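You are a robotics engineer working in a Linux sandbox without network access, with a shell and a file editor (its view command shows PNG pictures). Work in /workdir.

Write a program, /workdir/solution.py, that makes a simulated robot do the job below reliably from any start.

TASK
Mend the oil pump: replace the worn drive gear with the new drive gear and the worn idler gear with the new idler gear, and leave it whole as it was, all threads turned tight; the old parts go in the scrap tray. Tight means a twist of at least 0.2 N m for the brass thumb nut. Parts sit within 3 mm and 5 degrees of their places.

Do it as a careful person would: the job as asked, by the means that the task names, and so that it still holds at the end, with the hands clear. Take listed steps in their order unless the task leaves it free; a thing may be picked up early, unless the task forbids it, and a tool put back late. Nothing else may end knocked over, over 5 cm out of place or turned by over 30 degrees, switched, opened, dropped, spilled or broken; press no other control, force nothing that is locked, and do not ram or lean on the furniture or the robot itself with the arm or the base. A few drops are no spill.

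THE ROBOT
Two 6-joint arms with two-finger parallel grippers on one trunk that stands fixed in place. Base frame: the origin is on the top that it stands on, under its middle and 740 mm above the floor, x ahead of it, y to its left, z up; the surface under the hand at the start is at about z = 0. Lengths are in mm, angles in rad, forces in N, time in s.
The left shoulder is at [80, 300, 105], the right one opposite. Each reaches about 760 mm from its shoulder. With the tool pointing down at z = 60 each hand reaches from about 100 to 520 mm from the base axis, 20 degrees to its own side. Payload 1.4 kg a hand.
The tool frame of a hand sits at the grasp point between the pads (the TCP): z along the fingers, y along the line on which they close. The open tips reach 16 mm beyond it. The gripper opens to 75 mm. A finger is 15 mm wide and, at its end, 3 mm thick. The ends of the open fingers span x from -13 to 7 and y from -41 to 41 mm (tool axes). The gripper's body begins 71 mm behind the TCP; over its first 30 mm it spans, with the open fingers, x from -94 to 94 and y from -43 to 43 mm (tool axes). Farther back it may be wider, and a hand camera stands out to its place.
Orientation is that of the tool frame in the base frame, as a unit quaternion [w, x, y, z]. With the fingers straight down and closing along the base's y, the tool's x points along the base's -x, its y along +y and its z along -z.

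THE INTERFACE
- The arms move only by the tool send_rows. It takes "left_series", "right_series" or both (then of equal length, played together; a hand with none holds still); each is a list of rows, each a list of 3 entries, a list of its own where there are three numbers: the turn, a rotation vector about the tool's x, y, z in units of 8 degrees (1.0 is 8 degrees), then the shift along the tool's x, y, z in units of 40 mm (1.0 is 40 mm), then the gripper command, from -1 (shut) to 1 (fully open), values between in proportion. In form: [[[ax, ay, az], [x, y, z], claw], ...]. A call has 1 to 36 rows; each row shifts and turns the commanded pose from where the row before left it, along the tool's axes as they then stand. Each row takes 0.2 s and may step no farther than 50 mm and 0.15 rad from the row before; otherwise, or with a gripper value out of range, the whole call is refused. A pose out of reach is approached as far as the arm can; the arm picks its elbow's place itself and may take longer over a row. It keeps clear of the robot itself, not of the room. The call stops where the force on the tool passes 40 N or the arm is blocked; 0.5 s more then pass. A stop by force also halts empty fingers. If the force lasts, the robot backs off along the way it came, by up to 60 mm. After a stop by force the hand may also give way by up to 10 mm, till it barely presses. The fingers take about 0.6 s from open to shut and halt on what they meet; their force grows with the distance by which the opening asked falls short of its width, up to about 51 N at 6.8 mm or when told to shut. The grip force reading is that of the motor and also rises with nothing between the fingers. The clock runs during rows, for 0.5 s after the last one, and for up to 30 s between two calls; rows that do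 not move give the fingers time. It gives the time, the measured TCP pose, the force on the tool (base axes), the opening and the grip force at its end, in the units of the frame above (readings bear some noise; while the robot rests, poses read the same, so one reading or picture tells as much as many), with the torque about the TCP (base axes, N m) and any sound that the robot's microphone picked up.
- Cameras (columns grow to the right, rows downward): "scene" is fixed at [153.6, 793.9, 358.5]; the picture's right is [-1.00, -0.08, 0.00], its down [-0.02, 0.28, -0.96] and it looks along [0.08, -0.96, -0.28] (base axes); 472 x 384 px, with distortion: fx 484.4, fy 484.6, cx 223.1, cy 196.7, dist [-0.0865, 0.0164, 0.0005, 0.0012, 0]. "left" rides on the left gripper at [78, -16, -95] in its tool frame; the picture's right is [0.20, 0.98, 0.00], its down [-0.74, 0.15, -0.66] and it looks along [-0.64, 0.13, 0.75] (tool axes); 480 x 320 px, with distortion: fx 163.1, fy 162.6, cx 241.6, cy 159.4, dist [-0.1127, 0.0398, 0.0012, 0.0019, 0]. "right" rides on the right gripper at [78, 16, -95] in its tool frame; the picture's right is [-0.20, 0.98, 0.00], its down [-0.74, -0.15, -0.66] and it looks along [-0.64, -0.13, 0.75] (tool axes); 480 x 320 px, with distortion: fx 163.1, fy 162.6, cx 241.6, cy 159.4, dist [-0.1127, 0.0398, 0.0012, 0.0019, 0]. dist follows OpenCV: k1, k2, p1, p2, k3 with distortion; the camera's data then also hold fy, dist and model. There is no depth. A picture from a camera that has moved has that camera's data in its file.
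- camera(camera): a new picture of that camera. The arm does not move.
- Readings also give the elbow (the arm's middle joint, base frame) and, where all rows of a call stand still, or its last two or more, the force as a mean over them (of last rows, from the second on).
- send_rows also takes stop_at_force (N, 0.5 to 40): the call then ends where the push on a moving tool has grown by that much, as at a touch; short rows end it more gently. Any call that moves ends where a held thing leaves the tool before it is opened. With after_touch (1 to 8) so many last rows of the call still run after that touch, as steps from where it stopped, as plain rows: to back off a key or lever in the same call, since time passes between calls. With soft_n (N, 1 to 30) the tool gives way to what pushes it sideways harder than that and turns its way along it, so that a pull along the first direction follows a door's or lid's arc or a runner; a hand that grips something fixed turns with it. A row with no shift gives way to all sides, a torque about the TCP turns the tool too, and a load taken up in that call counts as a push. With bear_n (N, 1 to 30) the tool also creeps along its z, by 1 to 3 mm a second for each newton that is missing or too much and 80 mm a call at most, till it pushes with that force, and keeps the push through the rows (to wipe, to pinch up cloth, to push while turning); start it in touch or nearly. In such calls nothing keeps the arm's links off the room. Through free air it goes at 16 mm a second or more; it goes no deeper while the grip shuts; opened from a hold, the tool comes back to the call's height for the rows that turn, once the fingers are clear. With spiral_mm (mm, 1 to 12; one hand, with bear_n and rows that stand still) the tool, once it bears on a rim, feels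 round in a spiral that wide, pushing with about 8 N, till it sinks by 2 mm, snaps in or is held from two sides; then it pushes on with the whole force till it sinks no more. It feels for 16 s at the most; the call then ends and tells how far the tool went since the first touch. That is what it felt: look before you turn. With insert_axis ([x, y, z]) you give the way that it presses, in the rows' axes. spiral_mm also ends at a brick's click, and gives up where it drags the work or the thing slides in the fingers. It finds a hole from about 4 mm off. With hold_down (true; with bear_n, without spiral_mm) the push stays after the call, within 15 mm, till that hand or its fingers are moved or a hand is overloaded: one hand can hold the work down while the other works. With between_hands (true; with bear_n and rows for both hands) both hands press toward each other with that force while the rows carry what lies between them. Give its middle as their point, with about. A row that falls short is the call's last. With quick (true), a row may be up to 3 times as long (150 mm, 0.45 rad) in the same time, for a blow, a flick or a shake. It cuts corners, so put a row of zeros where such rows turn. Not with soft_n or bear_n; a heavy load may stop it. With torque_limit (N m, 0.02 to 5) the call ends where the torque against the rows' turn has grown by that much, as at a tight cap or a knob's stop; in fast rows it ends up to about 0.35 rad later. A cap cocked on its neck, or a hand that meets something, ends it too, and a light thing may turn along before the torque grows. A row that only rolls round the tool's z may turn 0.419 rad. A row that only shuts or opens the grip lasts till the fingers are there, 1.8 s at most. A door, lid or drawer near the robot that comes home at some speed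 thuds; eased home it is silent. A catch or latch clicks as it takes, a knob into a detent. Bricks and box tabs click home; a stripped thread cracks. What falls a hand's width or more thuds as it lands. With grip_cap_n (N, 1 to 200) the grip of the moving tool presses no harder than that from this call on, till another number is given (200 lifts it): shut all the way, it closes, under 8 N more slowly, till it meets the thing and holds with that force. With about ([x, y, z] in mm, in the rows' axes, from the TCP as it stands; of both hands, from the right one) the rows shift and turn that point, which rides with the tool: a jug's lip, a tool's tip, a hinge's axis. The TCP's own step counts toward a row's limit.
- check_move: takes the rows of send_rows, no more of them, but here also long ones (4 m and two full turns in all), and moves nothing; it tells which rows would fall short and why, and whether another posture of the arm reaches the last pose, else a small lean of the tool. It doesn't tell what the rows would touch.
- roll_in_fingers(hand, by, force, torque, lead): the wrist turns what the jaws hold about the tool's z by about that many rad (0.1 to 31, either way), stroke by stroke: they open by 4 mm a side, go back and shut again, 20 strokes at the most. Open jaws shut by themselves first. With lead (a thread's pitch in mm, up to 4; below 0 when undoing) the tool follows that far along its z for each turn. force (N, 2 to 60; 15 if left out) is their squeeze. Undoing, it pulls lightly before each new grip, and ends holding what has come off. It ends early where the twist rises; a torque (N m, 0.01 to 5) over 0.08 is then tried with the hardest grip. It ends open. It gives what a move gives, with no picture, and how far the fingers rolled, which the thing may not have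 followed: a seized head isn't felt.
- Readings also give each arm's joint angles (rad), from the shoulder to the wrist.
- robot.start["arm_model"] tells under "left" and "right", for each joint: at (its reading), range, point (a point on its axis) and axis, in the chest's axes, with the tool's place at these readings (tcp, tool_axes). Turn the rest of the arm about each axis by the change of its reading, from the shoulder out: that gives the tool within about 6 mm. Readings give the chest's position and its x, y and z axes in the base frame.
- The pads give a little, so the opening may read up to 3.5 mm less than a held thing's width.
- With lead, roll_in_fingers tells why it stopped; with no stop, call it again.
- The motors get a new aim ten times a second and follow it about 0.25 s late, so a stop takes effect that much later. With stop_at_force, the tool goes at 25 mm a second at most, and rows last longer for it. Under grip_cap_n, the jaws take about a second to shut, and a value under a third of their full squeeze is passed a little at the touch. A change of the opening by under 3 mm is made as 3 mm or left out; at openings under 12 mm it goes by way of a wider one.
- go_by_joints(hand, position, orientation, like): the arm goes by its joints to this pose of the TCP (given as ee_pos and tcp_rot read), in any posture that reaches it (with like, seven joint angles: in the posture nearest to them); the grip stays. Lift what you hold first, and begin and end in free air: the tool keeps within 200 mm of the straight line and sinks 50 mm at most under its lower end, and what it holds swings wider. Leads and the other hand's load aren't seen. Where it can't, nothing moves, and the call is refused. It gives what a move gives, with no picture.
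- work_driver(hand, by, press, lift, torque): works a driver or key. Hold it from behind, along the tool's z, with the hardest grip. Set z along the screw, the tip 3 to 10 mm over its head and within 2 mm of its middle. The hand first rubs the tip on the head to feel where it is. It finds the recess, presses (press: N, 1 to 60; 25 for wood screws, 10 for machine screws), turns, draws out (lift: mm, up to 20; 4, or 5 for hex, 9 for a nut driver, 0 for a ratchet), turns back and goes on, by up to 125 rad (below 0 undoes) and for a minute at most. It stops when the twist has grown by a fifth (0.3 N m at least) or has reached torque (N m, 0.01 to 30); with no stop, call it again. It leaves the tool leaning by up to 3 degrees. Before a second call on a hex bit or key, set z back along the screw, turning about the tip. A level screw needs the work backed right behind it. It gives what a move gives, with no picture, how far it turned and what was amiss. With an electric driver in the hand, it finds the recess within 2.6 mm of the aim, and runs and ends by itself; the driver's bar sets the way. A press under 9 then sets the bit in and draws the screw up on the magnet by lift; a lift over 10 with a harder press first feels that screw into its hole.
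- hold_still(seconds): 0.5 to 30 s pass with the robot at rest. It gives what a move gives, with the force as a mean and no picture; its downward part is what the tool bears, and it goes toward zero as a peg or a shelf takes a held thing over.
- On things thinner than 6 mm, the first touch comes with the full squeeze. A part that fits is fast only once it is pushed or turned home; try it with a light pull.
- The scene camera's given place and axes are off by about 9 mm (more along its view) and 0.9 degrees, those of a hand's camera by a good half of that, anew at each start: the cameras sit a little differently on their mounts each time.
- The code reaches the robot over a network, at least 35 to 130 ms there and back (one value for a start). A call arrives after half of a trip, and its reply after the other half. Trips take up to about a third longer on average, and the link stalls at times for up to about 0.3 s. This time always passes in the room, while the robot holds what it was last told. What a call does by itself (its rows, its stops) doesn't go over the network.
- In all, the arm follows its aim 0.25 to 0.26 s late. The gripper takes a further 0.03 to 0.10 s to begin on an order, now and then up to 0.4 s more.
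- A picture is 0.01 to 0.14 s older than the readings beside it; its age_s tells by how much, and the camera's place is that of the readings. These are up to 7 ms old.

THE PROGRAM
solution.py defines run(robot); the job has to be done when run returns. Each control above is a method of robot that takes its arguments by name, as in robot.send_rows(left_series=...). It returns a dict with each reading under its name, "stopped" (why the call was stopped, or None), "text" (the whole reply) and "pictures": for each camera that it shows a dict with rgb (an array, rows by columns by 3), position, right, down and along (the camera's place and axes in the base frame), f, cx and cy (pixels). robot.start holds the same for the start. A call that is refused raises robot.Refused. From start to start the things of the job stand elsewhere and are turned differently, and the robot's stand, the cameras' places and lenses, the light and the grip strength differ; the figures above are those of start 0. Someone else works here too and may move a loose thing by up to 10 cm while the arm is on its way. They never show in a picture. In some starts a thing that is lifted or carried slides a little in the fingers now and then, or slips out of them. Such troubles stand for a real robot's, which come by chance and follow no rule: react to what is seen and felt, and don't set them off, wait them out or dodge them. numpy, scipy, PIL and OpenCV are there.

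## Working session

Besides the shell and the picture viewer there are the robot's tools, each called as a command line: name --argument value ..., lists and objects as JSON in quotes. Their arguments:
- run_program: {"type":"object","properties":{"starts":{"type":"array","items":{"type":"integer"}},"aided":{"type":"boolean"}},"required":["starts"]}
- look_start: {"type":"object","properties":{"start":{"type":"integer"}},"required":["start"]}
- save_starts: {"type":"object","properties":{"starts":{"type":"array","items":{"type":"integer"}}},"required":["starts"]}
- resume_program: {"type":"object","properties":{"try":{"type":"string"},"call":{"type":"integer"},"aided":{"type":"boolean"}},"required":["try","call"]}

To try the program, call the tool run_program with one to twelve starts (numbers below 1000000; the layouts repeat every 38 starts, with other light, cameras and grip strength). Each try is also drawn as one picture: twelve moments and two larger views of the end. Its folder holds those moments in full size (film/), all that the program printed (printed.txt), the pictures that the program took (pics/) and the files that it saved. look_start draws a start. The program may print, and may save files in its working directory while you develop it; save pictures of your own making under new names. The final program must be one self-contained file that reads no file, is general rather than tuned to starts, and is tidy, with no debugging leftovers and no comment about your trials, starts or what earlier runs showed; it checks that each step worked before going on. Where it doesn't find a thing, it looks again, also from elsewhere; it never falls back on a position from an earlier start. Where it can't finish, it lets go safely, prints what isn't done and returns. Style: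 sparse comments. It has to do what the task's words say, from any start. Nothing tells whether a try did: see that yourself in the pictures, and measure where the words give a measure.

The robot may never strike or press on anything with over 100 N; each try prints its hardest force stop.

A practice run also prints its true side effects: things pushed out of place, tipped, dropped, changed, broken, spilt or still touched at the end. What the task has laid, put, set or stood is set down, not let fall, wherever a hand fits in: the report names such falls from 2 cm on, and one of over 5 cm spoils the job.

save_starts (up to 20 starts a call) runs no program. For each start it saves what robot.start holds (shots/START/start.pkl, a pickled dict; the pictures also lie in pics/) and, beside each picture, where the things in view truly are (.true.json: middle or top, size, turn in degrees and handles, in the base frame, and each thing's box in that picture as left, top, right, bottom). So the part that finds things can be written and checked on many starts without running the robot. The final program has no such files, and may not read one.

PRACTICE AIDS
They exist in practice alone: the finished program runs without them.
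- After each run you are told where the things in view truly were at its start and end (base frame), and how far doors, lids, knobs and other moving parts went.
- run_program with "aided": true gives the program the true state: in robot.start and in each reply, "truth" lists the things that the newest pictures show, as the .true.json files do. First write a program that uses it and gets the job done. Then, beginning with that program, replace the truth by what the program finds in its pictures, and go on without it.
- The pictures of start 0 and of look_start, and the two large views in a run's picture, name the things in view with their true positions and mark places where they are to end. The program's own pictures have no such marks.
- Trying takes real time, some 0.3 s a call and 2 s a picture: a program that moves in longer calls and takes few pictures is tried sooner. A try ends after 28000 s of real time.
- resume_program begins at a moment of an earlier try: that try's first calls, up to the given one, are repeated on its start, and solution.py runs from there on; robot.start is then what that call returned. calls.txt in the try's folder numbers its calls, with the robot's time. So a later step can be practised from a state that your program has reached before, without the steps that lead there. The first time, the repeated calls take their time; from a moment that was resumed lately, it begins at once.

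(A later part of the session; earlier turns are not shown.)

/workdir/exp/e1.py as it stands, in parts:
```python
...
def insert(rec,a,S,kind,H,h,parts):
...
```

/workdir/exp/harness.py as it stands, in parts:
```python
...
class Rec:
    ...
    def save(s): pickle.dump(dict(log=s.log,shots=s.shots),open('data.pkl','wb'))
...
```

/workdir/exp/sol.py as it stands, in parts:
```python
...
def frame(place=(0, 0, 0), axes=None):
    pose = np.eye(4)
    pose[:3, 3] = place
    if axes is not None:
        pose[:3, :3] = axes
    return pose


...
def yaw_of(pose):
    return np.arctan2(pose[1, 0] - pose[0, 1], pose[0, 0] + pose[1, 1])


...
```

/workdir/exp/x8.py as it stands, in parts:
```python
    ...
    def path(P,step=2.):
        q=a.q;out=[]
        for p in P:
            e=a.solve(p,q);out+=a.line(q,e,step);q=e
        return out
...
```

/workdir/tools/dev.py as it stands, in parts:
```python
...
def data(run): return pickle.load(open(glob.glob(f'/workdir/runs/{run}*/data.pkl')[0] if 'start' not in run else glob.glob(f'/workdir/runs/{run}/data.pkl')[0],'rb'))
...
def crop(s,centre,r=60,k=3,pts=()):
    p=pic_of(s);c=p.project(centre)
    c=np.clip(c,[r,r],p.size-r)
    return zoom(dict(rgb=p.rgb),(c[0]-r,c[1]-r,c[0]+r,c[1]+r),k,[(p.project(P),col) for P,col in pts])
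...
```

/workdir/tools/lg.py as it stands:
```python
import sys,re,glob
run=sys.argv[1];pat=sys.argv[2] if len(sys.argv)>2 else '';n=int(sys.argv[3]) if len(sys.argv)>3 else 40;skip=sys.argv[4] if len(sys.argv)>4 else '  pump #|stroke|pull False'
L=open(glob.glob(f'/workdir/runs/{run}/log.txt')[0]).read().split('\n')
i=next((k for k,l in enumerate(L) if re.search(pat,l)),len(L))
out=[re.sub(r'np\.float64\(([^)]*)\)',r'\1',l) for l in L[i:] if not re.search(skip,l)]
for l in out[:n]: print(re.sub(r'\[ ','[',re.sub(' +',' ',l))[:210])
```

View /workdir/runs/034_start4/film.png

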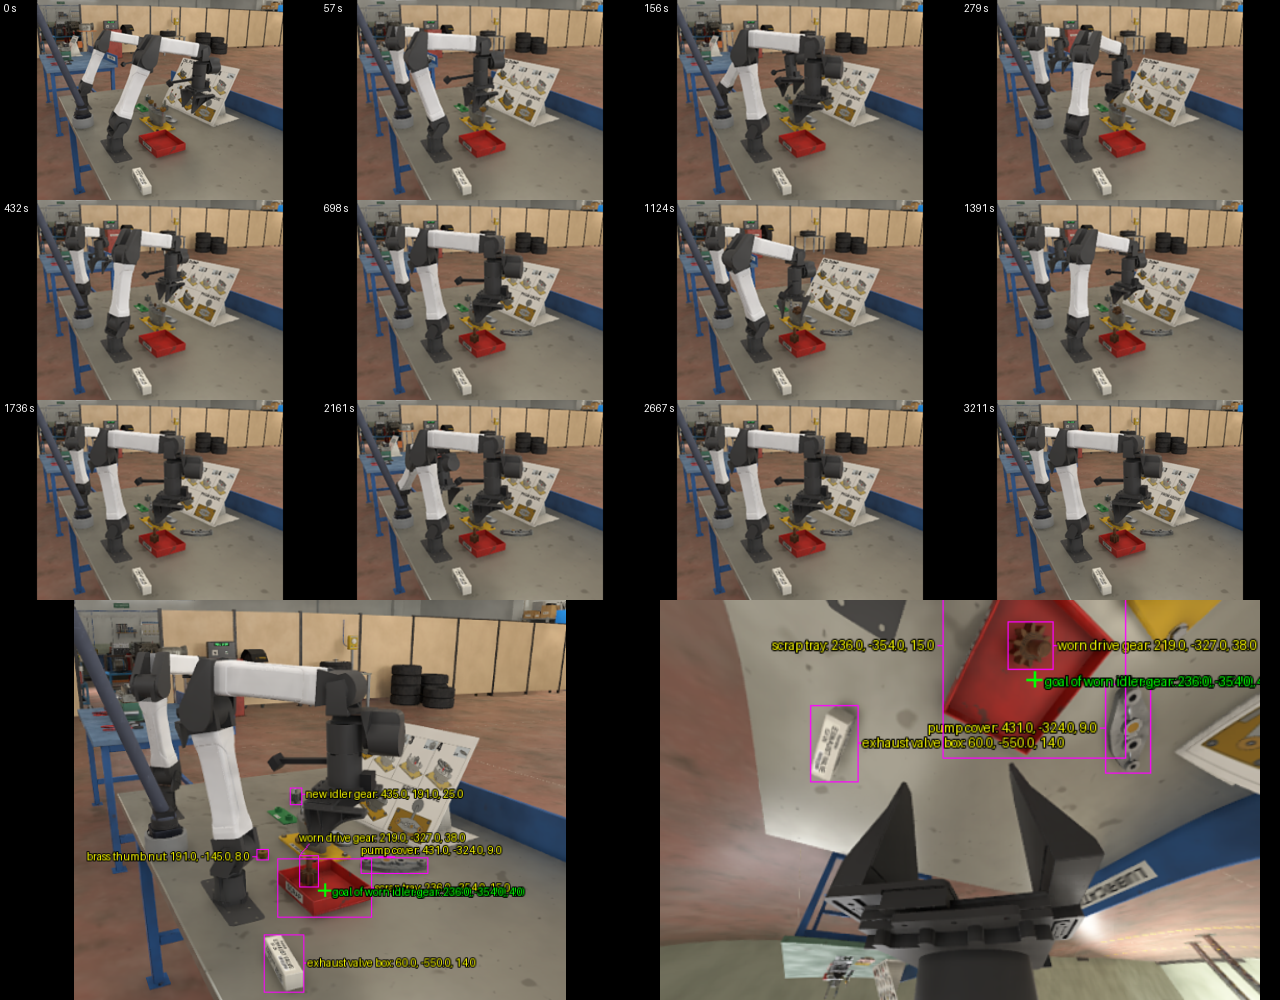

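```bash
cd /workdir && cat tools/dev.py exp/harness.py; python3 - <<'E'
import sys;sys.path.insert(0,'tools')
from dev import *
d=data('034_start4')
print(d.keys())
E
```

```text
import sys;sys.path.insert(0,'/workdir/tools')
import vt,pickle,glob,json
from vt import sheet,load,zoom,qR,ortho,circ
for f in sorted(glob.glob('/workdir/src/*.py')): exec(compile(open(f).read(),f,'exec'))
np.set_printoptions(precision=2,suppress=True,linewidth=190)
DEG=np.array([1,1,1,57.296,57.296,57.296])
sys.path.insert(0,'/workdir/exp')
def data(run): return pickle.load(open(glob.glob(f'/workdir/runs/{run}*/data.pkl')[0] if 'start' not in run else glob.glob(f'/workdir/runs/{run}/data.pkl')[0],'rb'))
def pic_of(s):
    p=Picture(dict(s['raw'],rgb=s['rgb']),s['pose'].copy());p.hand=[(Finger if getattr(a,'__name__','')=='Finger' else a,b) for a,b in s['hand']];return p
def crop(s,centre,r=60,k=3,pts=()):
    p=pic_of(s);c=p.project(centre)
    c=np.clip(c,[r,r],p.size-r)
    return zoom(dict(rgb=p.rgb),(c[0]-r,c[1]-r,c[0]+r,c[1]+r),k,[(p.project(P),col) for P,col in pts])
class _R:
    def __init__(s,st): s.start=st
def survey(run):
    import sol
    d=data(run);old,T=pickle.load(open(glob.glob(f'/workdir/runs/{run}/arms.pkl')[0],'rb'))
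    arms={}
    for s,o in old.items():
        a=Arm.__new__(Arm);a.__dict__.update(o.__dict__);c=Chain.__new__(Chain);c.__dict__.update(o.chain.__dict__);a.chain=c;arms[s]=a
    shots=[]
    for s in d['shots']:
        a=arms[s['side']];a.q,a.width=s['q'],s['width']
        p=Shot(dict(s['raw'],rgb=s['rgb']),s['pose']).taken(a);o=arms['left' if s['side']=='right' else 'right']
        p.robot=np.vstack([a.links(a.q),o.links(o.solve(pointing([250 if o.side=='right' else 200,o.chain.foot[1],160],0,-.1)))]);shots.append(p)
    return arms,shots,{k[0]:v for k,v in T.items()}
RUNS=sorted(p.split('/')[-1] for p in glob.glob('/workdir/runs/02[89]_*'))
def ready(run):
    arms,shots,T=survey(run)
    for p in shots: p.free=p.uncovered(np.vstack([p.robot,carried(p.tool,hand_balls(p.width))]))
    S=survey_pump(list(arms.values()),shots)
    return arms,shots,T,S
def top(a,lo,hi,marks=(),k=2):
    im=np.nan_to_num((a-lo)/(hi-lo)).clip(0,1)*255
    im=np.dstack([im]*3) if im.ndim==2 else im
    im=cv2.resize(im.astype(np.uint8),None,fx=k,fy=k,interpolation=cv2.INTER_NEAREST)
    for (x,y),col in marks: cv2.circle(im,(int(((y-BENCH[0,0,1])/CELL+.5)*k),int(((x-BENCH[0,0,0])/CELL+.5)*k)),7*k,col,1)
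    return np.ascontiguousarray(im[::-1,::-1])
def overlay(s,parts,pose,others=(),r=36,k=5,both=True):
    p=pic_of(s);e=view_of(p,parts,others)[1](pose).moved(pose);px,n=e.in_picture(p);a=agreement(p,px,n)
    c=p.project(apply(pose,np.vstack([q.cloud for q,_ in parts]).mean(0)));c=np.clip(c,[r,r],p.size-r).astype(int);box=(c[0]-r,c[1]-r,c[0]+r,c[1]+r)
    d=dict(rgb=(255*(p.rgb/255.)**.7).astype(np.uint8))
    o=zoom(d,box,k,[(px[a>.3],(0,255,0)),(px[a<=.3],(255,0,0))])
    return np.hstack([zoom(d,box,k),o]) if both else o
def context(s,*skip):
    o=list(POLE)+(placed(PUMP,s['pump']) if s['pump'] is not None else [])
    for n,k,pose,lost,anc in s['things']:
        if not lost and n not in skip: o+=placed(KINDS[k].parts,pose)
    return o
"""Development only: records calls, keeps checkpoints."""
import pickle,glob,os,json,traceback,numpy as np
np.set_printoptions(precision=2,suppress=True,linewidth=200)
DEG=np.array([1,1,1,57.296,57.296,57.296])
REC=None
def _rec(): return REC
class Rec:
    def __init__(s,robot):
        global REC
        REC=s;s.robot=robot;s.start=robot.start;s.Refused=robot.Refused;s.n=0;s.log=[];s.shots=[];s.truth={};s.last=None
        s.seen(robot.start)
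    def __reduce__(s): return (_rec,())
    def seen(s,r):
        t=r.get('truth')
        if t: s.raw_truth=t
    def __getattr__(s,name):
        f=getattr(s.robot,name)
        def call(**k):
            r=f(**k);s.n+=1;s.seen(r)
            s.log.append((s.n,name,k,{a:b for a,b in r.items() if a!='pictures'}))
            if name!='camera' and 'time_s' in r: s.last=r
            return r
        return call
    def keep(s,tag,picture,**k):
        s.shots.append(dict(tag=tag,n=s.n,rgb=picture.rgb,pose=picture.pose.copy(),raw=dict(f=picture.focal[0],fy=picture.focal[1],cx=picture.centre[0],cy=picture.centre[1],dist=picture.dist),hand=list(picture.hand),truth=getattr(s,'raw_truth',None),**k))
    def checkpoint(s,name,state):
        pickle.dump((s.n,state),open(f'ck_{name}.pkl','wb'));print('CHECKPOINT',name,'call',s.n)
    def restore(s,run,name):
        s.n,state=pickle.load(open(glob.glob(f'/workdir/runs/{run}*/ck_{name}.pkl')[0],'rb'));return state
    def save(s): pickle.dump(dict(log=s.log,shots=s.shots),open('data.pkl','wb'))
def guarded(f):
    def run(robot):
        rec=Rec(robot)
        try: f(rec)
        except Exception: print(traceback.format_exc())
        finally: rec.save()
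    return run
def show(tag,a,goal=None):
    from sol import gap
    r=a.reply;h=a.side
    print(f"[{REC.n} {r['time_s']}] {tag} {h[0]}",a.pose[:3,3],'' if goal is None else gap(goal,a.pose)*DEG,'F',r[h+'_force'],r[h+'_torque'],'w',r[h+'_width'],r[h+'_grip_force'],r['stopped'] or '')
def extra(r):
    "the reply's text without the plain readings"
    return ' | '.join(l for l in r['text'].split('\n') if not l.startswith(('left_','right_','chest','time_s')))
def tr(*names):
    for t in REC.raw_truth:
        if any(n in t['name'] for n in names): print('      truth',t['name'],t.get('centre',t.get('top')),'yaw',t.get('yaw'),'tilt',t.get('tilt'),t.get('foot_top_z'))
dict_keys(['log', 'shots'])
```

```bash
cd /workdir && python3 tools/lg.py 034_start12 "STEP fit the new drive" 60; python3 tools/lg.py 034_start12 "STEP find" 40; grep -n "STOP\|SOUND" runs/034_start4/log.txt | cut -c1-250
```

```text
[216 494] STEP fit the new drive gear
[216 494] choose new drive gear None 1.2s
[216 494] choose new drive gear (5.3, 'left', 3.14, -0.6) 2.1s
[220 507] sight #55 new drive gear 0.30 0.33 0.03 [121.6 59.4 22.5 8.7 -56.6 -67.7] d [1.4 -4.1 -1.7] T[125.0, 30.0] z-6.0 y7.0 t90
[223 510] sight #56 new drive gear 0.53 0.38 0.04 [121.2 57.7 20.1 7.7 -56.8 -71. ] d [-0.4 -1.6 -2.4] T[125.0, 30.0] z-6.0 y7.0 t90
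[227 515] sight #57 new drive gear 0.48 0.04 0.00 [120.6 58.3 20.8 8.1 -56.7 -70.2] d [-0.6 0.6 0.6] T[125.0, 30.0] z-6.0 y7.0 t90
[228 516] PRINT Trying to fit the new drive gear: the fingers did not close on the new drive gear
[245 546] recognise #62 new drive gear 0 [120. 48. 0.] 0.07 [122.5 42.4 -0.3 0. -0. 27.7] 0.8s
[245 546] recognise #62 new drive gear 110 [120. 48. 0.] 0.27 [128.6 19.4 31.4 -15. 52.1 126.5] 5.7s
[245 546] recognise #62 new drive gear 90 [120. 48. 0.] 0.41 [118.1 62.5 22.1 9.7 -56.5 -62.1] 6.0s
[245 546] recognise #62 new drive gear 38 [120. 48. 0.] 0.12 [128.1 52.2 4.9 -11.9 -33.1 -110. ] 6.6s
[253 587] recognise #64 new drive gear 0 [32. -104. 0.] 0.04 [24.9 -111.1 -4.2 0. -0. 18.8] 0.8s
[253 587] recognise #64 new drive gear 110 [32. -104. 0.] 0.18 [14.2 -125.5 27.9 40.8 35.1 41.9] 6.0s
[253 587] recognise #64 new drive gear 90 [32. -104. 0.] 0.15 [12.1 -126.3 18.8 43.7 37.1 41.8] 6.2s
[253 587] recognise #64 new drive gear 38 [32. -104. 0.] 0.32 [17. -122. -0.2 23.2 26.8 68.3] 5.4s
[259 620] recognise #66 new drive gear 0 [128. -124. 8.] 0.05 [147.6 -114.3 12.3 -0. -0.1 26.2] 1.0s
[259 620] recognise #66 new drive gear 110 [128. -124. 8.] 0.22 [126. -76.7 38.6 7.8 -53.2 -65.9] 6.0s
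[259 620] recognise #66 new drive gear 90 [128. -124. 8.] 0.20 [147. -145.5 22. 1.1 57.3 104.9] 5.9s
[259 620] recognise #66 new drive gear 38 [128. -124. 8.] 0.15 [122.8 -123.9 6.8 34.2 5.7 9.9] 6.6s
[267 660] recognise #68 new drive gear 0 [172. 140. 0.] 0.06 [177.9 134.5 5.6 -0.1 -0. 2.2] 0.9s
[267 660] recognise #68 new drive gear 110 [172. 140. 0.] 0.19 [166.4 126.5 28.4 -0.8 53.8 112. ] 6.2s
[267 660] recognise #68 new drive gear 90 [172. 140. 0.] 0.19 [185.8 120.7 20.9 10.7 56.3 95.6] 6.7s
[267 660] recognise #68 new drive gear 38 [172. 140. 0.] 0.08 [165.9 155.9 0.5 0.8 -35.1 -74.1] 6.7s
[274 701] recognise #70 new drive gear 0 [4. -100. 0.] 0.13 [30.1 -110.4 -8.1 -0. -0. 25.3] 0.9s
[274 701] recognise #70 new drive gear 110 [4. -100. 0.] 0.17 [32.7 -90.5 8.2 -35. -40.5 -129.1] 6.5s
[274 701] recognise #70 new drive gear 90 [4. -100. 0.] 0.17 [16.3 -126.1 15.2 28.7 49.6 79.8] 5.8s
[274 701] recognise #70 new drive gear 38 [4. -100. 0.] 0.43 [18.2 -121.8 1. 23.6 27.1 69.2] 6.4s
[274 701] choose new drive gear (4.0, 'left', 0.0, 0.4) 6.1s
[276 737] PRINT Trying to fit the new drive gear: no free way for the left hand
[278 740] choose new drive gear (4.0, 'left', 0.0, 0.4) 8.3s
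[278 740] PRINT Trying to fit the new drive gear: no free way for the left hand
[280 749] choose new drive gear (4.0, 'left', 0.0, 0.4) 6.0s
[280 749] PRINT Trying to fit the new drive gear: no free way for the left hand
[280 749] STEP clear the hands
[283 760] PRINT Not done: fit the new drive gear; fit the new idler gear; put the cover on; screw a thumb nut tight; screw a thumb nut tight

[0 0] STEP find the pump, the tray and the new gears
[52 98] recognise #20 new drive gear 0 [116. -76. 0.] 0.42 [114.5 -79.2 0.1 -0. -0.1 16.4] 1.2s
[52 98] recognise #20 new idler gear 0 [116. -76. 0.] 0.46 [114.6 -79.2 0. 0. -0.1 16.6] 0.7s
[58 111] recognise #22 new drive gear 0 [116. 48. 0.] 0.09 [127.7 38.8 -5.2 0.1 -0.1 25.4] 1.9s
[58 111] recognise #22 new drive gear 110 [116. 48. 0.] 0.35 [119. 64.9 27.8 13.2 -52.5 -59.8] 12.5s
[58 111] recognise #22 new drive gear 90 [116. 48. 0.] 0.41 [120. 65.2 22.4 10.5 -56.3 -63.9] 7.4s
[58 111] recognise #22 new drive gear 38 [116. 48. 0.] 0.09 [125.5 57.8 7.3 -6.7 -34.4 -84.6] 5.8s
[64 144] recognise #24 new drive gear 0 [128. 12. 0.] 0.07 [121.1 40.1 8.8 0.1 0. 7.7] 0.9s
[64 144] recognise #24 new drive gear 110 [128. 12. 0.] 0.30 [114.7 63.7 38.3 16.5 -51.5 -75. ] 6.4s
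[64 144] recognise #24 new drive gear 90 [128. 12. 0.] 0.42 [120.1 63.5 24.3 8. -56.7 -63.8] 5.8s
[64 144] recognise #24 new drive gear 38 [128. 12. 0.] 0.15 [140.4 -21.4 -5.3 6.5 34.6 80.8] 6.2s
[64 144] sort False [0.47, -0.27]
[64 144] STEP unscrew a thumb nut
[73 174] closed thumb nut 26.6 [-0.1 0.3 -0.7]
[100 258] pull True 121.0 [-1.2 -0.9 -2.8]
[102 259] held #28 0.85 [-0.6 0. 20.6] d [1.8 0.1 1. -0. -0.1 0. ] at [174.1 -39.4 117.3 0.2 -0.1 1.1] w 26.6 T[171.0, -40.0] z117.0 y40.0 t0
[102 259] put right [372. -360. 0. 0. 0. 154.9]
[105 271] held #29 0.90 [-0.7 -0.1 20.8] d [-0. -0.1 0.3 -0. 0.2 0. ] at [374.7 -357.3 32.4 0.6 -0.8 154.8] w 26.6 T[368.0, -363.0] z34.0 y-166.0 t2
[107 274] let go [377. -361. -2. -0.1 0.1 155. ] [1.9 0.4 11.1]
[111 278] sight #30 thumb nut 0.96 [377.8 -360.4 -2.8 -0.1 -0. 155.1] d [0.7 -0.1 -1.3] T[371.0, -366.0] z0.0 y-166.0 t0
[111 278] STEP unscrew a thumb nut
[120 292] closed thumb nut 26.8 [0.3 -0.4 -0.5]
[147 377] pull True 123.2 [-0.1 -1.1 -1.9]
[149 379] held #34 0.90 [-1.8 -0.1 22.2] d [0.9 -0.1 0.4 -0. 0.1 0. ] at [176.7 -159.3 117.6 -0. 0. 0.9] w 26.5 T[172.0, -161.0] z119.0 y35.0 t1
[149 379] put right [252. -244. 0. 0. 0. -83.4]
[151 384] held #35 0.76 0.76 0.73 0.76 [-1.8 -0.1 22.4] d [-0. -0. 0.2 -0. 0.1 -0. ] at [252.1 -243.8 35.5 0.7 0.1 -83.8] w 26.5 T[246.0, -248.0] z37.0 y-50.0 t1
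[153 388] let go [253.8 -243.1 -2.4 0. -0.1 -83.5] [-0.2 1. 8.9]
[157 392] sight #36 thumb nut 0.93 [253.7 -243.1 -2.4 0.1 -0. -83.6] d [0.2 0.2 -0.1] T[248.0, -247.0] z0.0 y-50.0 t0
[157 392] STEP take the cover off
[157 392] choose cover (3.9, 'right', 0.0, 0.0) 0.9s
[166 404] closed cover 53.5 [-0.3 0.5 0. ]
[168 407] held #40 0.70 [-1. -0. 18.5] d [0.3 -0. -0.1 0. -0.2 -0. ] at [174.7 -98.1 104.1 -0. -0.2 1.1] w 53.5 T[171.0, -99.0] z104.0 y-90.0 t0
[168 407] put right [124. -504. 0. 0. -0. -110.8]
[170 414] held #41 0.67 [-1. -0. 18.6] d [-0.1 -0. 0.1 0. 0. 0. ] at [119.9 -503.8 35.9 0.8 0.1 -110.8] w 53.5 T[110.0, -506.0] z35.0 y158.0 t1
[172 417] let go [124.1 -504.5 0.1 -0.2 0.2 -111.1] [2.3 1.5 11. ]
[176 423] sight #42 cover 0.66 [124. -503.9 -0.4 0. 0.3 -111. ] d [-0.3 0.3 -1. ] T[115.0, -505.0] z0.0 y158.0 t0
[176 423] STEP scrap the worn drive gear
[176 423] choose worn drive gear (2.5, 'right', 1.57, 0.0) 0.6s
[185 437] closed worn drive gear 11.2 [0.5 0.5 -0.2]
[187 439] held #46 0.18 0.21 0.20 0.13 [-0.5 0. 52.8] d [0. 0. 0. 0. 0. 0.] at [173.5 -81.8 76.1 0. 0. 1.2] w 11.2 T[171.0, -83.0] z76.0 y-90.0 t0
65:[144 393]    STOP right [340.4 -96.7 119.7   5.3  -2.5 169.7] [-0.8 -1.  -0.8] [0.02, 0.0, 0.01] right joints allow a turn about the tool's z of: [3.84, -0.349] | stopped in row 13 (right hand): the held thing left the tool; the commanded pose is 
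135:[265 620]    STOP right [ 323.7 -177.7  182.7    4.6    1.8  -19.2] [ 1.2 -0.1 -0.2] [0.03, -0.02, 0.01] right joints allow a turn about the tool's z of: [2.793, -1.396] | stopped in row 5 (right hand): the held thing left the tool; the commanded
```

```bash
cd /workdir && cat > tools/track.py <<'E'
import sys;sys.path.insert(0,'/workdir/tools')
from dev import *
d=data(sys.argv[1]);names=sys.argv[2:]
last={}
for n,name,k,r in d['log']:
    for t in r.get('truth') or []:
        if 'centre' in t and any(x in t['name'] for x in names):
            v=(tuple(t['centre']),t.get('tilt'),t.get('yaw'))
            o=last.get(t['name'])
            if o is None or norm(np.subtract(o[0],v[0]))>4 or abs((o[1] or 0)-(v[1] or 0))>5:
                print(n,name,t['name'],v,t.get('foot_top_z'));last[t['name']]=v
E
python3 tools/track.py 034_start4 "new drive" "worn idler" | head -40
python3 - <<'E'
import sys;sys.path.insert(0,'tools')
from dev import *
d=data('034_start4');S=d['shots']
ims=[crop(S[i],np.array([302,-189,80.]),r=70,k=3) for i in (58,59,60,61,62,71,72,95)]
from PIL import Image
Image.fromarray(np.vstack([np.hstack(ims[:4]),np.hstack(ims[4:])])).save('view/a.png')
d=data('034_start12');S=d['shots']
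ims=[crop(S[i],np.array([125,30,20.]),r=70,k=3) for i in (21,22,23,24,55,56,57,62)]
Image.fromarray(np.vstack([np.hstack(ims[:4]),np.hstack(ims[4:])])).save('view/b.png')
E
```

```text
1 send_rows new drive gear ((445.0, -9.0, 34.0), 0, -60.0) [0.0, 68.0]
67 send_rows new drive gear ((416.0, 17.0, 19.0), 90, 1.0) [-6.0, 44.0]
235 camera worn idler gear ((320.0, -166.0, 60.0), 0, -72.0) [35.0, 84.0]
262 send_rows worn idler gear ((321.0, -165.0, 102.0), 0, -72.0) [77.0, 126.0]
264 send_rows worn idler gear ((302.0, -189.0, 88.0), 93, 96.0) [63.0, 112.0]
```

View /workdir/view/a.png

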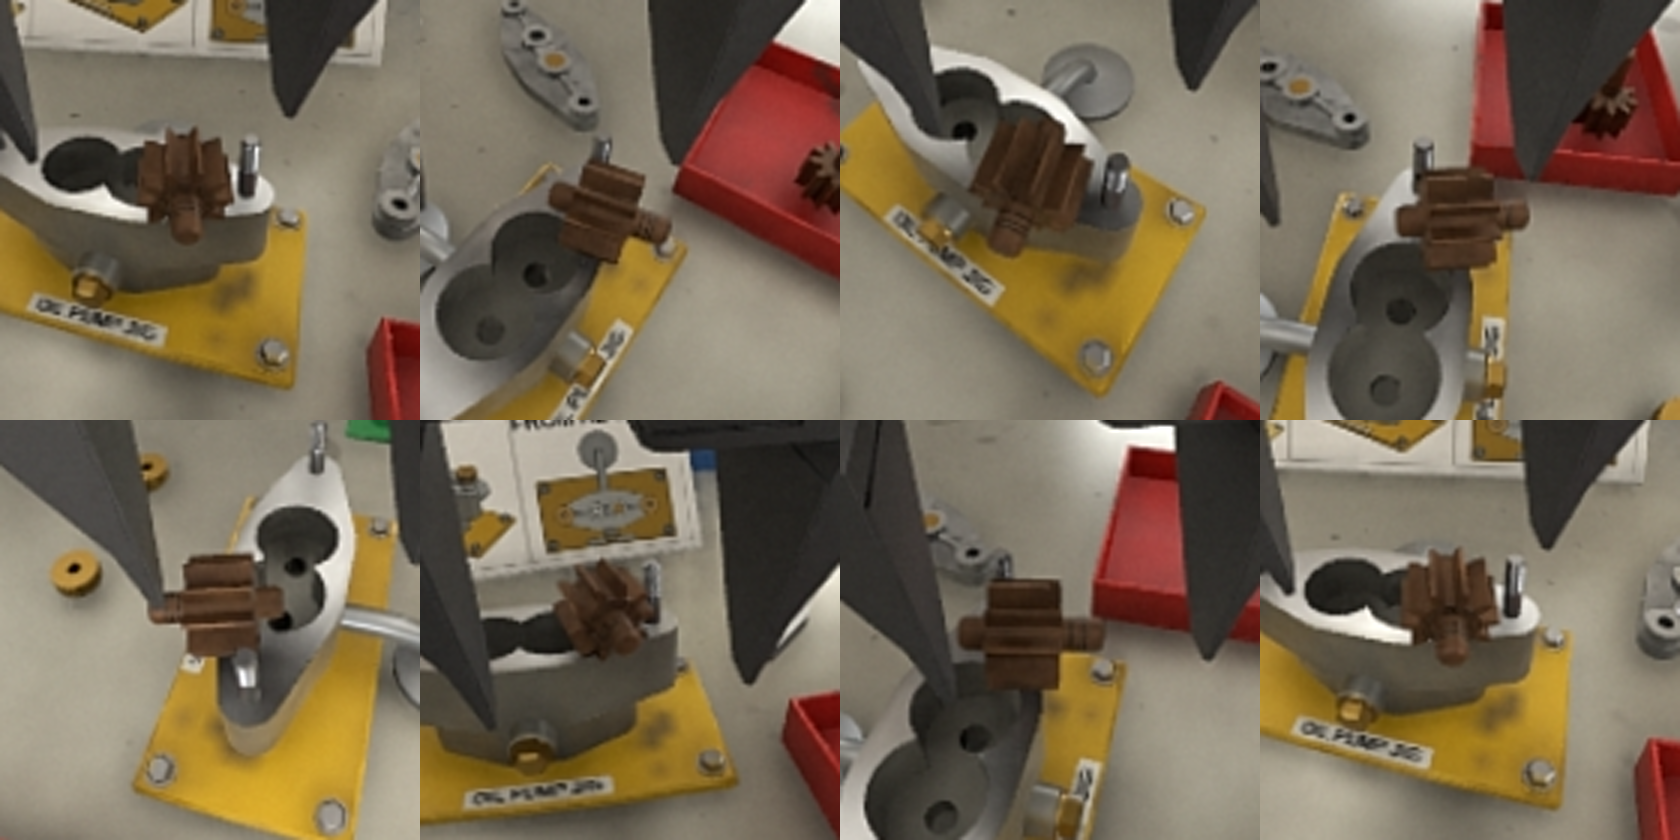

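View /workdir/view/b.png

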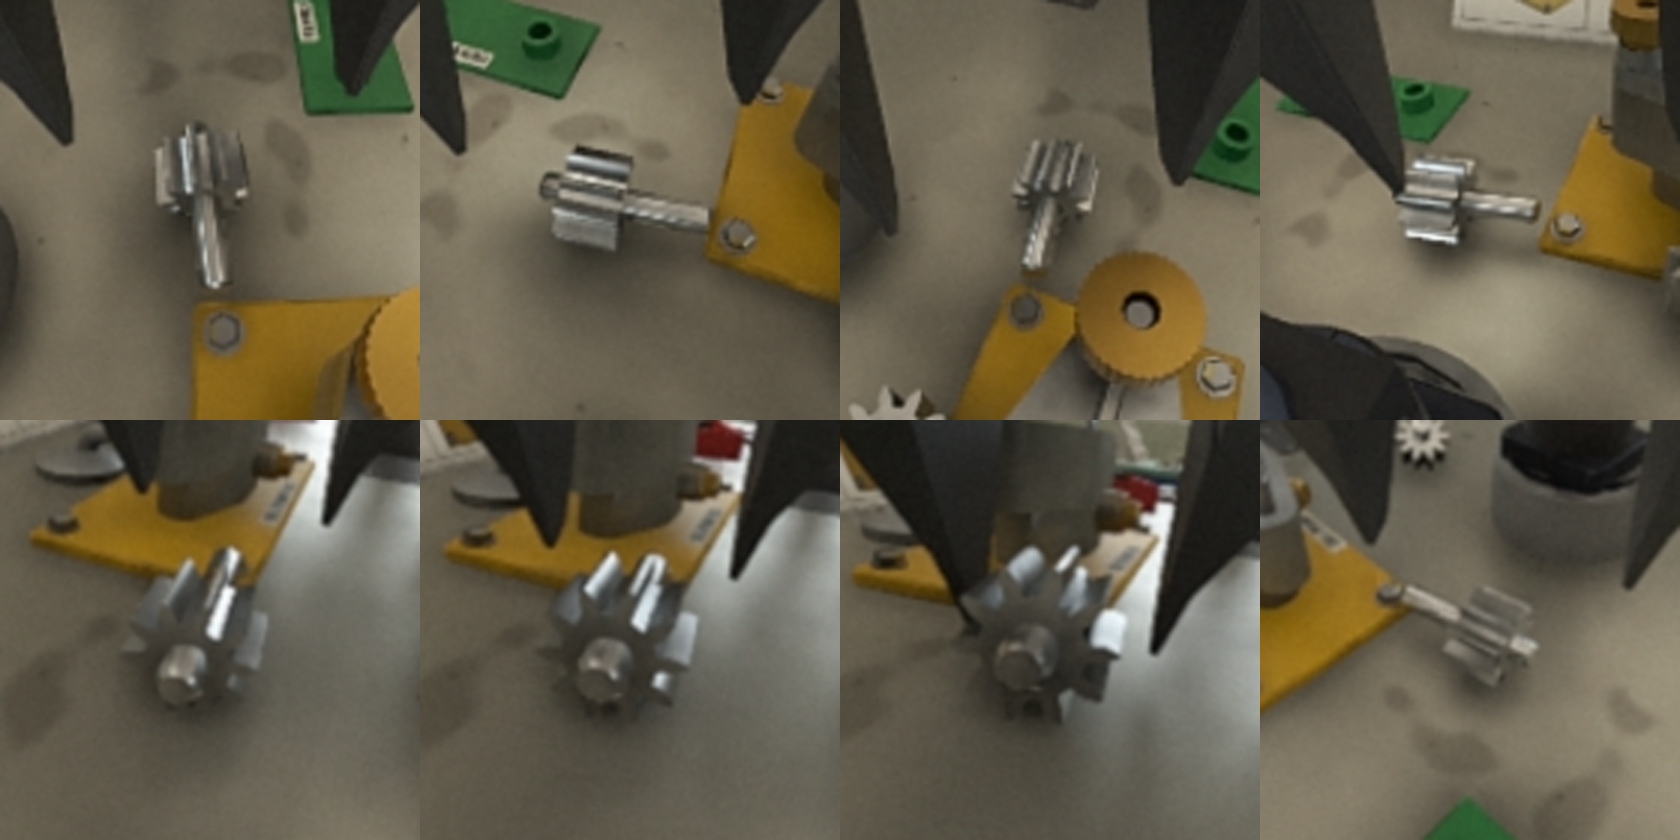

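```bash
cd /workdir && python3 tools/lg.py 034_start4 "STEP find" 40; python3 - <<'E'
import sys;sys.path.insert(0,'tools')
from dev import *
d=data('034_start4')
for n,name,k,r in d['log'][44:72]:
    t=[t for t in r.get('truth') or [] if 'new drive' in t['name']]
    print(n,name,list(k)[:1],r.get('time_s'),r.get('left_ee_pos'),r.get('right_ee_pos'),[(x['centre'],x['tilt']) for x in t], 'thud' in r['text'])
E
python3 tools/lg.py 033_start4 "STEP find" 30;python3 tools/track.py 033_start4 "new drive" | head;python3 tools/track.py 032_start4 "new drive" | head
```

```text
[0 0] STEP find the pump, the tray and the new gears
[52 104] recognise #20 new drive gear 0 [372. -168. 8.] 0.11 [357.1 -168.6 5.8 -0. 0. -1.8] 1.1s
[52 104] recognise #20 new idler gear 0 [372. -168. 8.] 0.12 [366.8 -140.9 -15.9 -0. 0. 0.1] 0.6s
[52 104] recognise #20 new drive gear 110 [372. -168. 8.] 0.24 [384.6 -152. 24.6 -53.1 -9.5 -151.5] 4.3s
[52 104] recognise #20 new idler gear 90 [372. -168. 8.] 0.28 [408.8 -155.6 14.3 -56.8 7.2 -168.7] 4.2s
[52 104] recognise #20 new drive gear 90 [372. -168. 8.] 0.24 [408.7 -155.6 14.3 -56.8 7.5 -169.2] 6.9s
[52 104] recognise #20 new idler gear 128 [372. -168. 8.] 0.19 [353.2 -196.3 50.8 6.5 44.8 85.5] 9.1s
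[52 104] recognise #20 new drive gear 38 [372. -168. 8.] 0.14 [391.1 -151.4 -8. -31.3 15.2 173.2] 6.5s
[52 104] recognise #20 new idler gear 38 [372. -168. 8.] 0.21 [355.9 -165.8 16.7 -6.7 -34.6 -87.2] 4.5s
[59 146] recognise #22 new drive gear 0 [428. 208. 0.] 0.41 [432.4 200.1 -2.6 0. -0. 31.7] 1.7s
[59 146] recognise #22 new idler gear 0 [428. 208. 0.] 0.47 [432.4 200. -2.3 0. -0. 31.8] 1.6s
[66 172] recognise #24 new drive gear 0 [376. -108. 0.] 0.10 [363.9 -135.8 -18.1 -0. 0. 25.6] 0.7s
[66 172] recognise #24 new drive gear 110 [376. -108. 0.] 0.17 [358.3 -97.4 26.6 -3.8 -53.8 -76.6] 4.2s
[66 172] recognise #24 new drive gear 90 [376. -108. 0.] 0.25 [339.7 -137.6 -0.2 57.3 -0.9 17.1] 4.4s
[66 172] recognise #24 new drive gear 38 [376. -108. 0.] 0.10 [359.3 -150.1 -15.9 12.9 32.8 85.6] 4.8s
[72 196] recognise #26 new drive gear 0 [420. 8. 0.] 0.01 [424.2 48.9 -11. 0. 0. 17.1] 0.9s
[72 196] recognise #26 new drive gear 110 [420. 8. 0.] 0.28 [408.6 63.1 34.1 16.3 -50.9 -81. ] 5.9s
[72 196] recognise #26 new drive gear 90 [420. 8. 0.] 0.46 [415.9 65.5 24.5 0.6 -57.3 -66.9] 5.6s
[72 196] sort False [0.5, -0.17]
[72 196] STEP unscrew a thumb nut
[81 219] closed thumb nut 26.9 [-0.7 0.4 0.3]
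[144 393] STOP right [340.4 -96.7 119.7 5.3 -2.5 169.7] [-0.8 -1. -0.8] [0.02, 0.0, 0.01] right joints allow a turn about the tool's z of: [3.84, -0.349] | stopped in row 13 (right hand): the held thing left th
[144 393] PRINT Trying to unscrew a thumb nut: the right arm was stopped: stopped in row 13 (right hand): the held thing left the tool; the commanded pose is now the measured one
[155 408] closed thumb nut 26.5 [0.6 -0. -0.7]
[157 411] pull True 122.1 [-0.7 -0.9 -1.7]
[159 413] held #33 0.84 [0.4 -0.1 20.4] d [0.2 -0.2 0.2 -0. 0.3 0. ] at [321.4 -78.9 119.2 -0. 0.3 0.9] w 26.2 T[320.0, -88.0] z119.0 y81.0 t0
[159 413] put right [192. -136. 0. -0. 0. -62.1]
[161 417] held #34 0.78 0.79 0.75 0.77 [0.4 -0.2 20.5] d [0. -0.1 0.1 -0. 0.2 0. ] at [190.7 -139.1 36.1 0.2 0.6 -62.4] w 26.2 T[189.0, -148.0] z37.0 y18.0 t1
[163 421] let go [191.6 -134.7 -1.5 -0.2 -0.2 -62. ] [-0.5 0.8 10.3]
[167 425] sight #35 thumb nut 0.96 [191.6 -135.9 -1.2 -0.2 -0.3 -62. ] d [0.1 -1. -0.1] T[191.0, -145.0] z0.0 y18.0 t0
[167 425] STEP unscrew a thumb nut
[176 437] closed thumb nut 26.9 [0.7 -0.2 1.1]
[203 520] pull True 128.5 [-1.8 -1.3 -2.4]
[205 521] held #39 0.79 [-3. -0.2 26.7] d [-0.5 -0.3 -0.4 -0.1 0.1 0. ] at [323.4 -202. 120.3 0.3 0.2 1. ] w 26.9 T[320.0, -212.0] z123.0 y44.0 t2
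[205 521] put right [196. -40. 0. 0. 0. -53.9]
[207 526] held #40 0.74 0.75 0.69 0.73 [-3. -0.3 26.6] d [-0. -0.1 -0.1 -0. 0. 0. ] at [193.3 -41.9 38.1 0.4 0.5 -53.9] w 26.9 T[193.0, -54.0] z38.0 y-11.0 t2
[209 530] let go [195.5 -39.2 -0.7 -0. -0.1 -53.8] [0. 0.9 8.9]
[213 534] sight #41 thumb nut 0.96 [194.4 -40.6 0.7 0. -0. -53.7] d [-0.7 -1.3 0.7] T[196.0, -53.0] z0.0 y-11.0 t0
[213 534] STEP take the cover off
[213 534] choose cover (4.0, 'right', 0.0, 0.0) 1.1s
45 send_rows ['right_series'] 86.8 [186.9, 429.3, 170.1] [232.3, -345.5, 137.1] [([445.0, -9.0, 34.0], 0)] False
46 camera ['camera'] None None None [([445.0, -9.0, 34.0], 0)] False
47 send_rows ['right_series'] 95.9 [187.0, 429.3, 170.2] [327.7, -279.4, 124.8] [([445.0, -9.0, 34.0], 0)] False
48 send_rows ['right_series'] 96.7 [187.0, 429.3, 170.2] [327.7, -279.7, 124.8] [([445.0, -9.0, 34.0], 0)] False
49 camera ['camera'] None None None [([445.0, -9.0, 34.0], 0)] False
50 send_rows ['right_series'] 102.9 [187.0, 429.3, 170.2] [354.2, -148.6, 133.2] [([445.0, -9.0, 34.0], 0)] False
51 send_rows ['right_series'] 103.7 [186.9, 429.3, 170.3] [354.2, -148.6, 133.2] [([445.0, -9.0, 34.0], 0)] False
52 camera ['camera'] None None None [([445.0, -9.0, 34.0], 0)] False
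53 send_rows ['right_series'] 137.2 [187.0, 429.3, 170.5] [186.9, -425.7, 169.5] [([445.0, -9.0, 34.0], 0)] False
54 send_rows ['left_series'] 140.8 [404.0, 202.2, 109.9] [187.2, -425.6, 169.6] [([445.0, -9.0, 34.0], 0)] False
55 send_rows ['left_series'] 141.7 [404.0, 202.2, 109.9] [187.2, -425.6, 169.6] [([445.0, -9.0, 34.0], 0)] False
56 camera ['camera'] None None None [([445.0, -9.0, 34.0], 0)] False
57 send_rows ['left_series'] 145.6 [447.2, 179.7, 108.5] [187.3, -425.7, 169.7] [([445.0, -9.0, 34.0], 0)] False
58 send_rows ['left_series'] 146.4 [447.2, 179.8, 108.6] [187.3, -425.7, 169.7] [([445.0, -9.0, 34.0], 0)] False
59 camera ['camera'] None None None [([445.0, -9.0, 34.0], 0)] False
60 send_rows ['left_series'] 155.9 [345.1, -11.7, 122.5] [187.4, -425.8, 170.0] [([445.0, -9.0, 34.0], 0)] False
61 send_rows ['left_series'] 156.7 [345.2, -11.7, 122.5] [187.4, -425.8, 170.0] [([445.0, -9.0, 34.0], 0)] False
62 camera ['camera'] None None None [([445.0, -9.0, 34.0], 0)] False
63 send_rows ['left_series'] 163.9 [187.7, 426.4, 168.3] [187.5, -425.8, 170.3] [([445.0, -9.0, 34.0], 0)] False
64 send_rows ['right_series'] 171.0 [187.7, 426.4, 168.3] [393.9, -140.0, 134.7] [([445.0, -9.0, 34.0], 0)] False
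65 send_rows ['right_series'] 171.8 [187.7, 426.4, 168.3] [393.8, -140.1, 134.7] [([445.0, -9.0, 34.0], 0)] False
66 camera ['camera'] None None None [([445.0, -9.0, 34.0], 0)] False
67 send_rows ['right_series'] 190.9 [187.6, 426.5, 168.5] [400.9, -38.5, 107.2] [([416.0, 17.0, 19.0], 90)] False
68 send_rows ['right_series'] 191.8 [187.6, 426.5, 168.5] [400.8, -38.5, 107.3] [([416.0, 17.0, 19.0], 90)] False
69 camera ['camera'] None None None [([416.0, 17.0, 19.0], 90)] False
70 send_rows ['right_series'] 195.1 [187.6, 426.5, 168.5] [388.4, -3.9, 106.5] [([416.0, 17.0, 19.0], 90)] False
71 send_rows ['right_series'] 195.9 [187.6, 426.5, 168.5] [388.5, -3.9, 106.6] [([416.0, 17.0, 19.0], 90)] False
72 camera ['camera'] None None None [([416.0, 17.0, 19.0], 90)] False
[0 0] STEP find the pump, the tray and the new gears
[52 102] recognise #20 new drive gear 0 [368. -172. 8.] 0.11 [361.2 -171.4 6.4 -0.1 0. 24.4] 0.4s
[52 102] recognise #20 new idler gear 0 [368. -172. 8.] 0.02 [360.9 -184. 16.8 0. 0. 17. ] 0.4s
[52 102] recognise #20 new drive gear 90 [368. -172. 8.] 0.17 [352. -145. 20.1 9.9 -56.4 -62.1] 1.8s
[52 102] recognise #20 new idler gear 90 [368. -172. 8.] 0.19 [386.3 -169.1 13.7 -50.2 27.6 169.2] 2.1s
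[52 102] recognise #20 new drive gear 37 [368. -172. 8.] 0.09 [356.2 -154.4 5.3 0.4 -34.5 -71.3] 1.9s
[52 102] recognise #20 new idler gear 37 [368. -172. 8.] 0.08 [377.5 -167.4 -2.3 0.5 34.5 107.2] 1.9s
[58 122] recognise #22 new drive gear 0 [276. -600. 0.] -0.06 [284.6 -595. -8.1 0. 0. 26.9] 0.4s
[58 122] recognise #22 new idler gear 0 [276. -600. 0.] -0.04 [283.9 -597.5 -6.3 0. 0. 9.1] 0.3s
[58 122] recognise #22 new drive gear 90 [276. -600. 0.] 0.04 [293.4 -619.1 20.8 -44.1 36.6 158.3] 2.1s
[58 122] recognise #22 new idler gear 90 [276. -600. 0.] -0.05 [284.8 -599.9 26.6 0.2 -57.3 -71.8] 3.2s
[58 122] recognise #22 new drive gear 37 [276. -600. 0.] -0.08 [281.9 -609.1 -2.9 0.1 34.5 107.8] 5.3s
[58 122] recognise #22 new idler gear 37 [276. -600. 0.] -0.05 [296.9 -583.5 -8.7 -29.9 -17.2 -132.1] 2.2s
[65 146] recognise #24 new drive gear 0 [440. -8. 0.] 0.51 [446.9 3.5 4.9 -0.1 -0.2 12. ] 0.4s
[65 146] recognise #24 new idler gear 0 [440. -8. 0.] 0.48 [446.3 3.7 5.5 -0. -0.1 12.2] 0.3s
[72 162] recognise #26 new idler gear 0 [448. 196. 0.] 0.49 [433. 198.8 -0.9 -0. -0. 31.2] 0.4s
[72 162] sort False [0.21, -0.21]
[72 162] STEP unscrew a thumb nut
[82 178] closed thumb nut 26.9 [-0.6 0.4 0.1]
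[109 259] pull True 119.6 [-1.7 -0.6 -1.3]
[111 261] held #30 0.77 [-2.5 -0. 18.7] d [0.6 -0.1 0.6 -0. 0.1 -0. ] at [321.9 -80.7 116.4 0.1 0.1 0.7] w 26.9 T[320.0, -88.0] z115.0 y8.0 t2
[111 261] put right [192. -136. 0. 0. 0. -64.5]
[113 265] held #31 0.81 [-2.7 -0.1 18.9] d [-0.1 -0.1 0.3 -0. 0.3 0. ] at [188.9 -138.2 33.6 0.6 0.7 -64.4] w 26.9 T[188.0, -145.0] z34.0 y-57.0 t1
[115 269] let go [191.9 -134.7 -1. -0.2 -0.2 -64.5] [0.2 1.9 13.2]
[119 273] sight #32 thumb nut 0.96 [192.5 -135.1 -1.3 -0.2 -0.2 -64.5] d [0.5 -0.6 -0.9] T[191.0, -143.0] z0.0 y-59.0 t0
[119 273] STEP unscrew a thumb nut
[128 285] closed thumb nut 26.9 [-0.1 0.5 -0.9]
[155 366] pull True 122.9 [-2.3 -0.2 -2. ]
[157 368] held #36 0.32 0.83 0.80 0.83 [1.3 -0.4 23.1] d [4.3 -0.6 1.5 0.2 1.3 -0.1] at [327. -209.5 116.2 -0.7 1.1 0.5] w 26.2 T[322.0, -216.0] z117.0 y-35.0 t2
[157 368] put right [196. -40. 0. 0. 0. -53.2]
1 send_rows new drive gear ((445.0, -9.0, 34.0), 0, -60.0) [0.0, 68.0]
234 send_rows new drive gear ((444.0, -10.0, 67.0), 1, -60.0) [33.0, 102.0]
236 send_rows new drive gear ((328.0, -20.0, 17.0), 110, -144.0) [-16.0, 50.0]
657 send_rows new drive gear ((328.0, -16.0, 53.0), 106, -135.0) [21.0, 85.0]
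659 send_rows new drive gear ((250.0, 170.0, 65.0), 9, 50.0) [28.0, 101.0]
661 send_rows new drive gear ((248.0, 168.0, 44.0), 2, 50.0) [9.0, 79.0]
662 send_rows new drive gear ((251.0, 168.0, 47.0), 0, 51.0) [13.0, 81.0]
664 send_rows new drive gear ((251.0, 168.0, 34.0), 0, 51.0) [0.0, 68.0]
676 send_rows new drive gear ((248.0, 170.0, 65.0), 1, 51.0) [31.0, 100.0]
678 send_rows new drive gear ((317.0, -131.0, 143.0), 1, -19.0) [109.0, 178.0]
1 send_rows new drive gear ((445.0, -9.0, 34.0), 0, -60.0) [0.0, 68.0]
```

```bash
cd /workdir && python3 - <<'E'
import sys;sys.path.insert(0,'tools')
from dev import *
d=data('034_start4')
L={n:(name,k,r) for n,name,k,r in d['log']}
r=L[65][2]
w,x,y,z=r['right_tcp_rot'];P=frame(r['right_ee_pos'],Rotation.from_quat([x,y,z,w]).as_matrix())
for row in L[67][1]['right_series']:
    P=P@frame(np.array(row[1])*40,rot(np.array(row[0])*rad(8)))
    print(P[:3,3].round(0),P[:3,2].round(2),np.degrees(yaw_of(P@frame(axes=DOWN))).round(0))
print(L[67][2]['text'][-600:])
print([ (k,v) for k,v in L[67][2].items() if k.startswith('right')])
S=d['shots']
from PIL import Image
Image.fromarray(np.vstack([np.hstack([S[23]['rgb'],S[24]['rgb']]),np.hstack([S[25]['rgb'],S[26]['rgb']])])).save('view/a.png')
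E
```

```text
[ 396. -140.  133.] [-0.01 -0.04 -1.  ] 125.0
[ 396. -140.  133.] [-0.01 -0.04 -1.  ] 125.0
[ 403. -126.  127.] [ 0.02 -0.02 -1.  ] 118.0
[ 406. -124.  126.] [ 0.05 -0.02 -1.  ] 112.0
[ 406. -119.  124.] [ 0.06 -0.01 -1.  ] 105.0
[ 407. -113.  122.] [ 0.08 -0.   -1.  ] 99.0
[ 407. -106.  120.] [ 0.1   0.01 -1.  ] 92.0
[407. -99. 117.] [ 0.11  0.02 -0.99] 86.0
[406. -91. 115.] [ 0.13  0.03 -0.99] 79.0
[406. -82. 112.] [ 0.15  0.05 -0.99] 73.0
[406. -73. 109.] [ 0.16  0.06 -0.99] 66.0
[407. -63. 107.] [ 0.18  0.07 -0.98] 60.0
[407. -52. 104.] [ 0.19  0.08 -0.98] 53.0
[407. -42. 102.] [ 0.21  0.09 -0.97] 46.0
[408. -30.  99.] [ 0.22  0.11 -0.97] 40.0
[408. -30.  99.] [ 0.22  0.11 -0.97] 40.0
[408. -30.  99.] [ 0.22  0.11 -0.97] 40.0
[408. -30.  99.] [ 0.22  0.11 -0.97] 40.0
[402. -38. 107.] [ 0.2   0.11 -0.97] 41.0
02, -0.01]
left_width: 75.1
left_grip_force: 0.1
left_joint angles: [-0.784, -0.175, 0.0, 1.81, 1.503, 1.571, 0.005]
left_elbow: [41.9, 282.1, 365.0]
right_ee_pos: [400.9, -38.5, 107.2]
right_tcp_rot: [0.114, -0.342, 0.932, 0.018]
right_force: [0.8, 0.6, 0.1]
right_torque: [0.0, -0.03, 0.0]
right_width: 75.1
right_grip_force: 0.0
right_joint angles: [0.672, 0.592, 0.0, 1.114, 1.21, 1.607, -0.035]
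right_elbow: [190.9, -196.0, 324.1]
right joints allow a turn about the tool's z of: [2.094, -2.094]
chest position: [-0.1, -0.0, 105.0]
chest axes: [[1.0, 0.0, 0.0], [0.0, 1.0, 0.0], [0.0, 0.0, 1.0]]
[('right_ee_pos', [400.9, -38.5, 107.2]), ('right_tcp_rot', [0.114, -0.342, 0.932, 0.018]), ('right_force', [0.8, 0.6, 0.1]), ('right_torque', [0.0, -0.03, 0.0]), ('right_width', 75.1), ('right_grip_force', 0.0), ('right_joint angles', [0.672, 0.592, 0.0, 1.114, 1.21, 1.607, -0.035]), ('right_elbow', [190.9, -196.0, 324.1]), ("right joints allow a turn about the tool's z of", [2.094, -2.094])]
```

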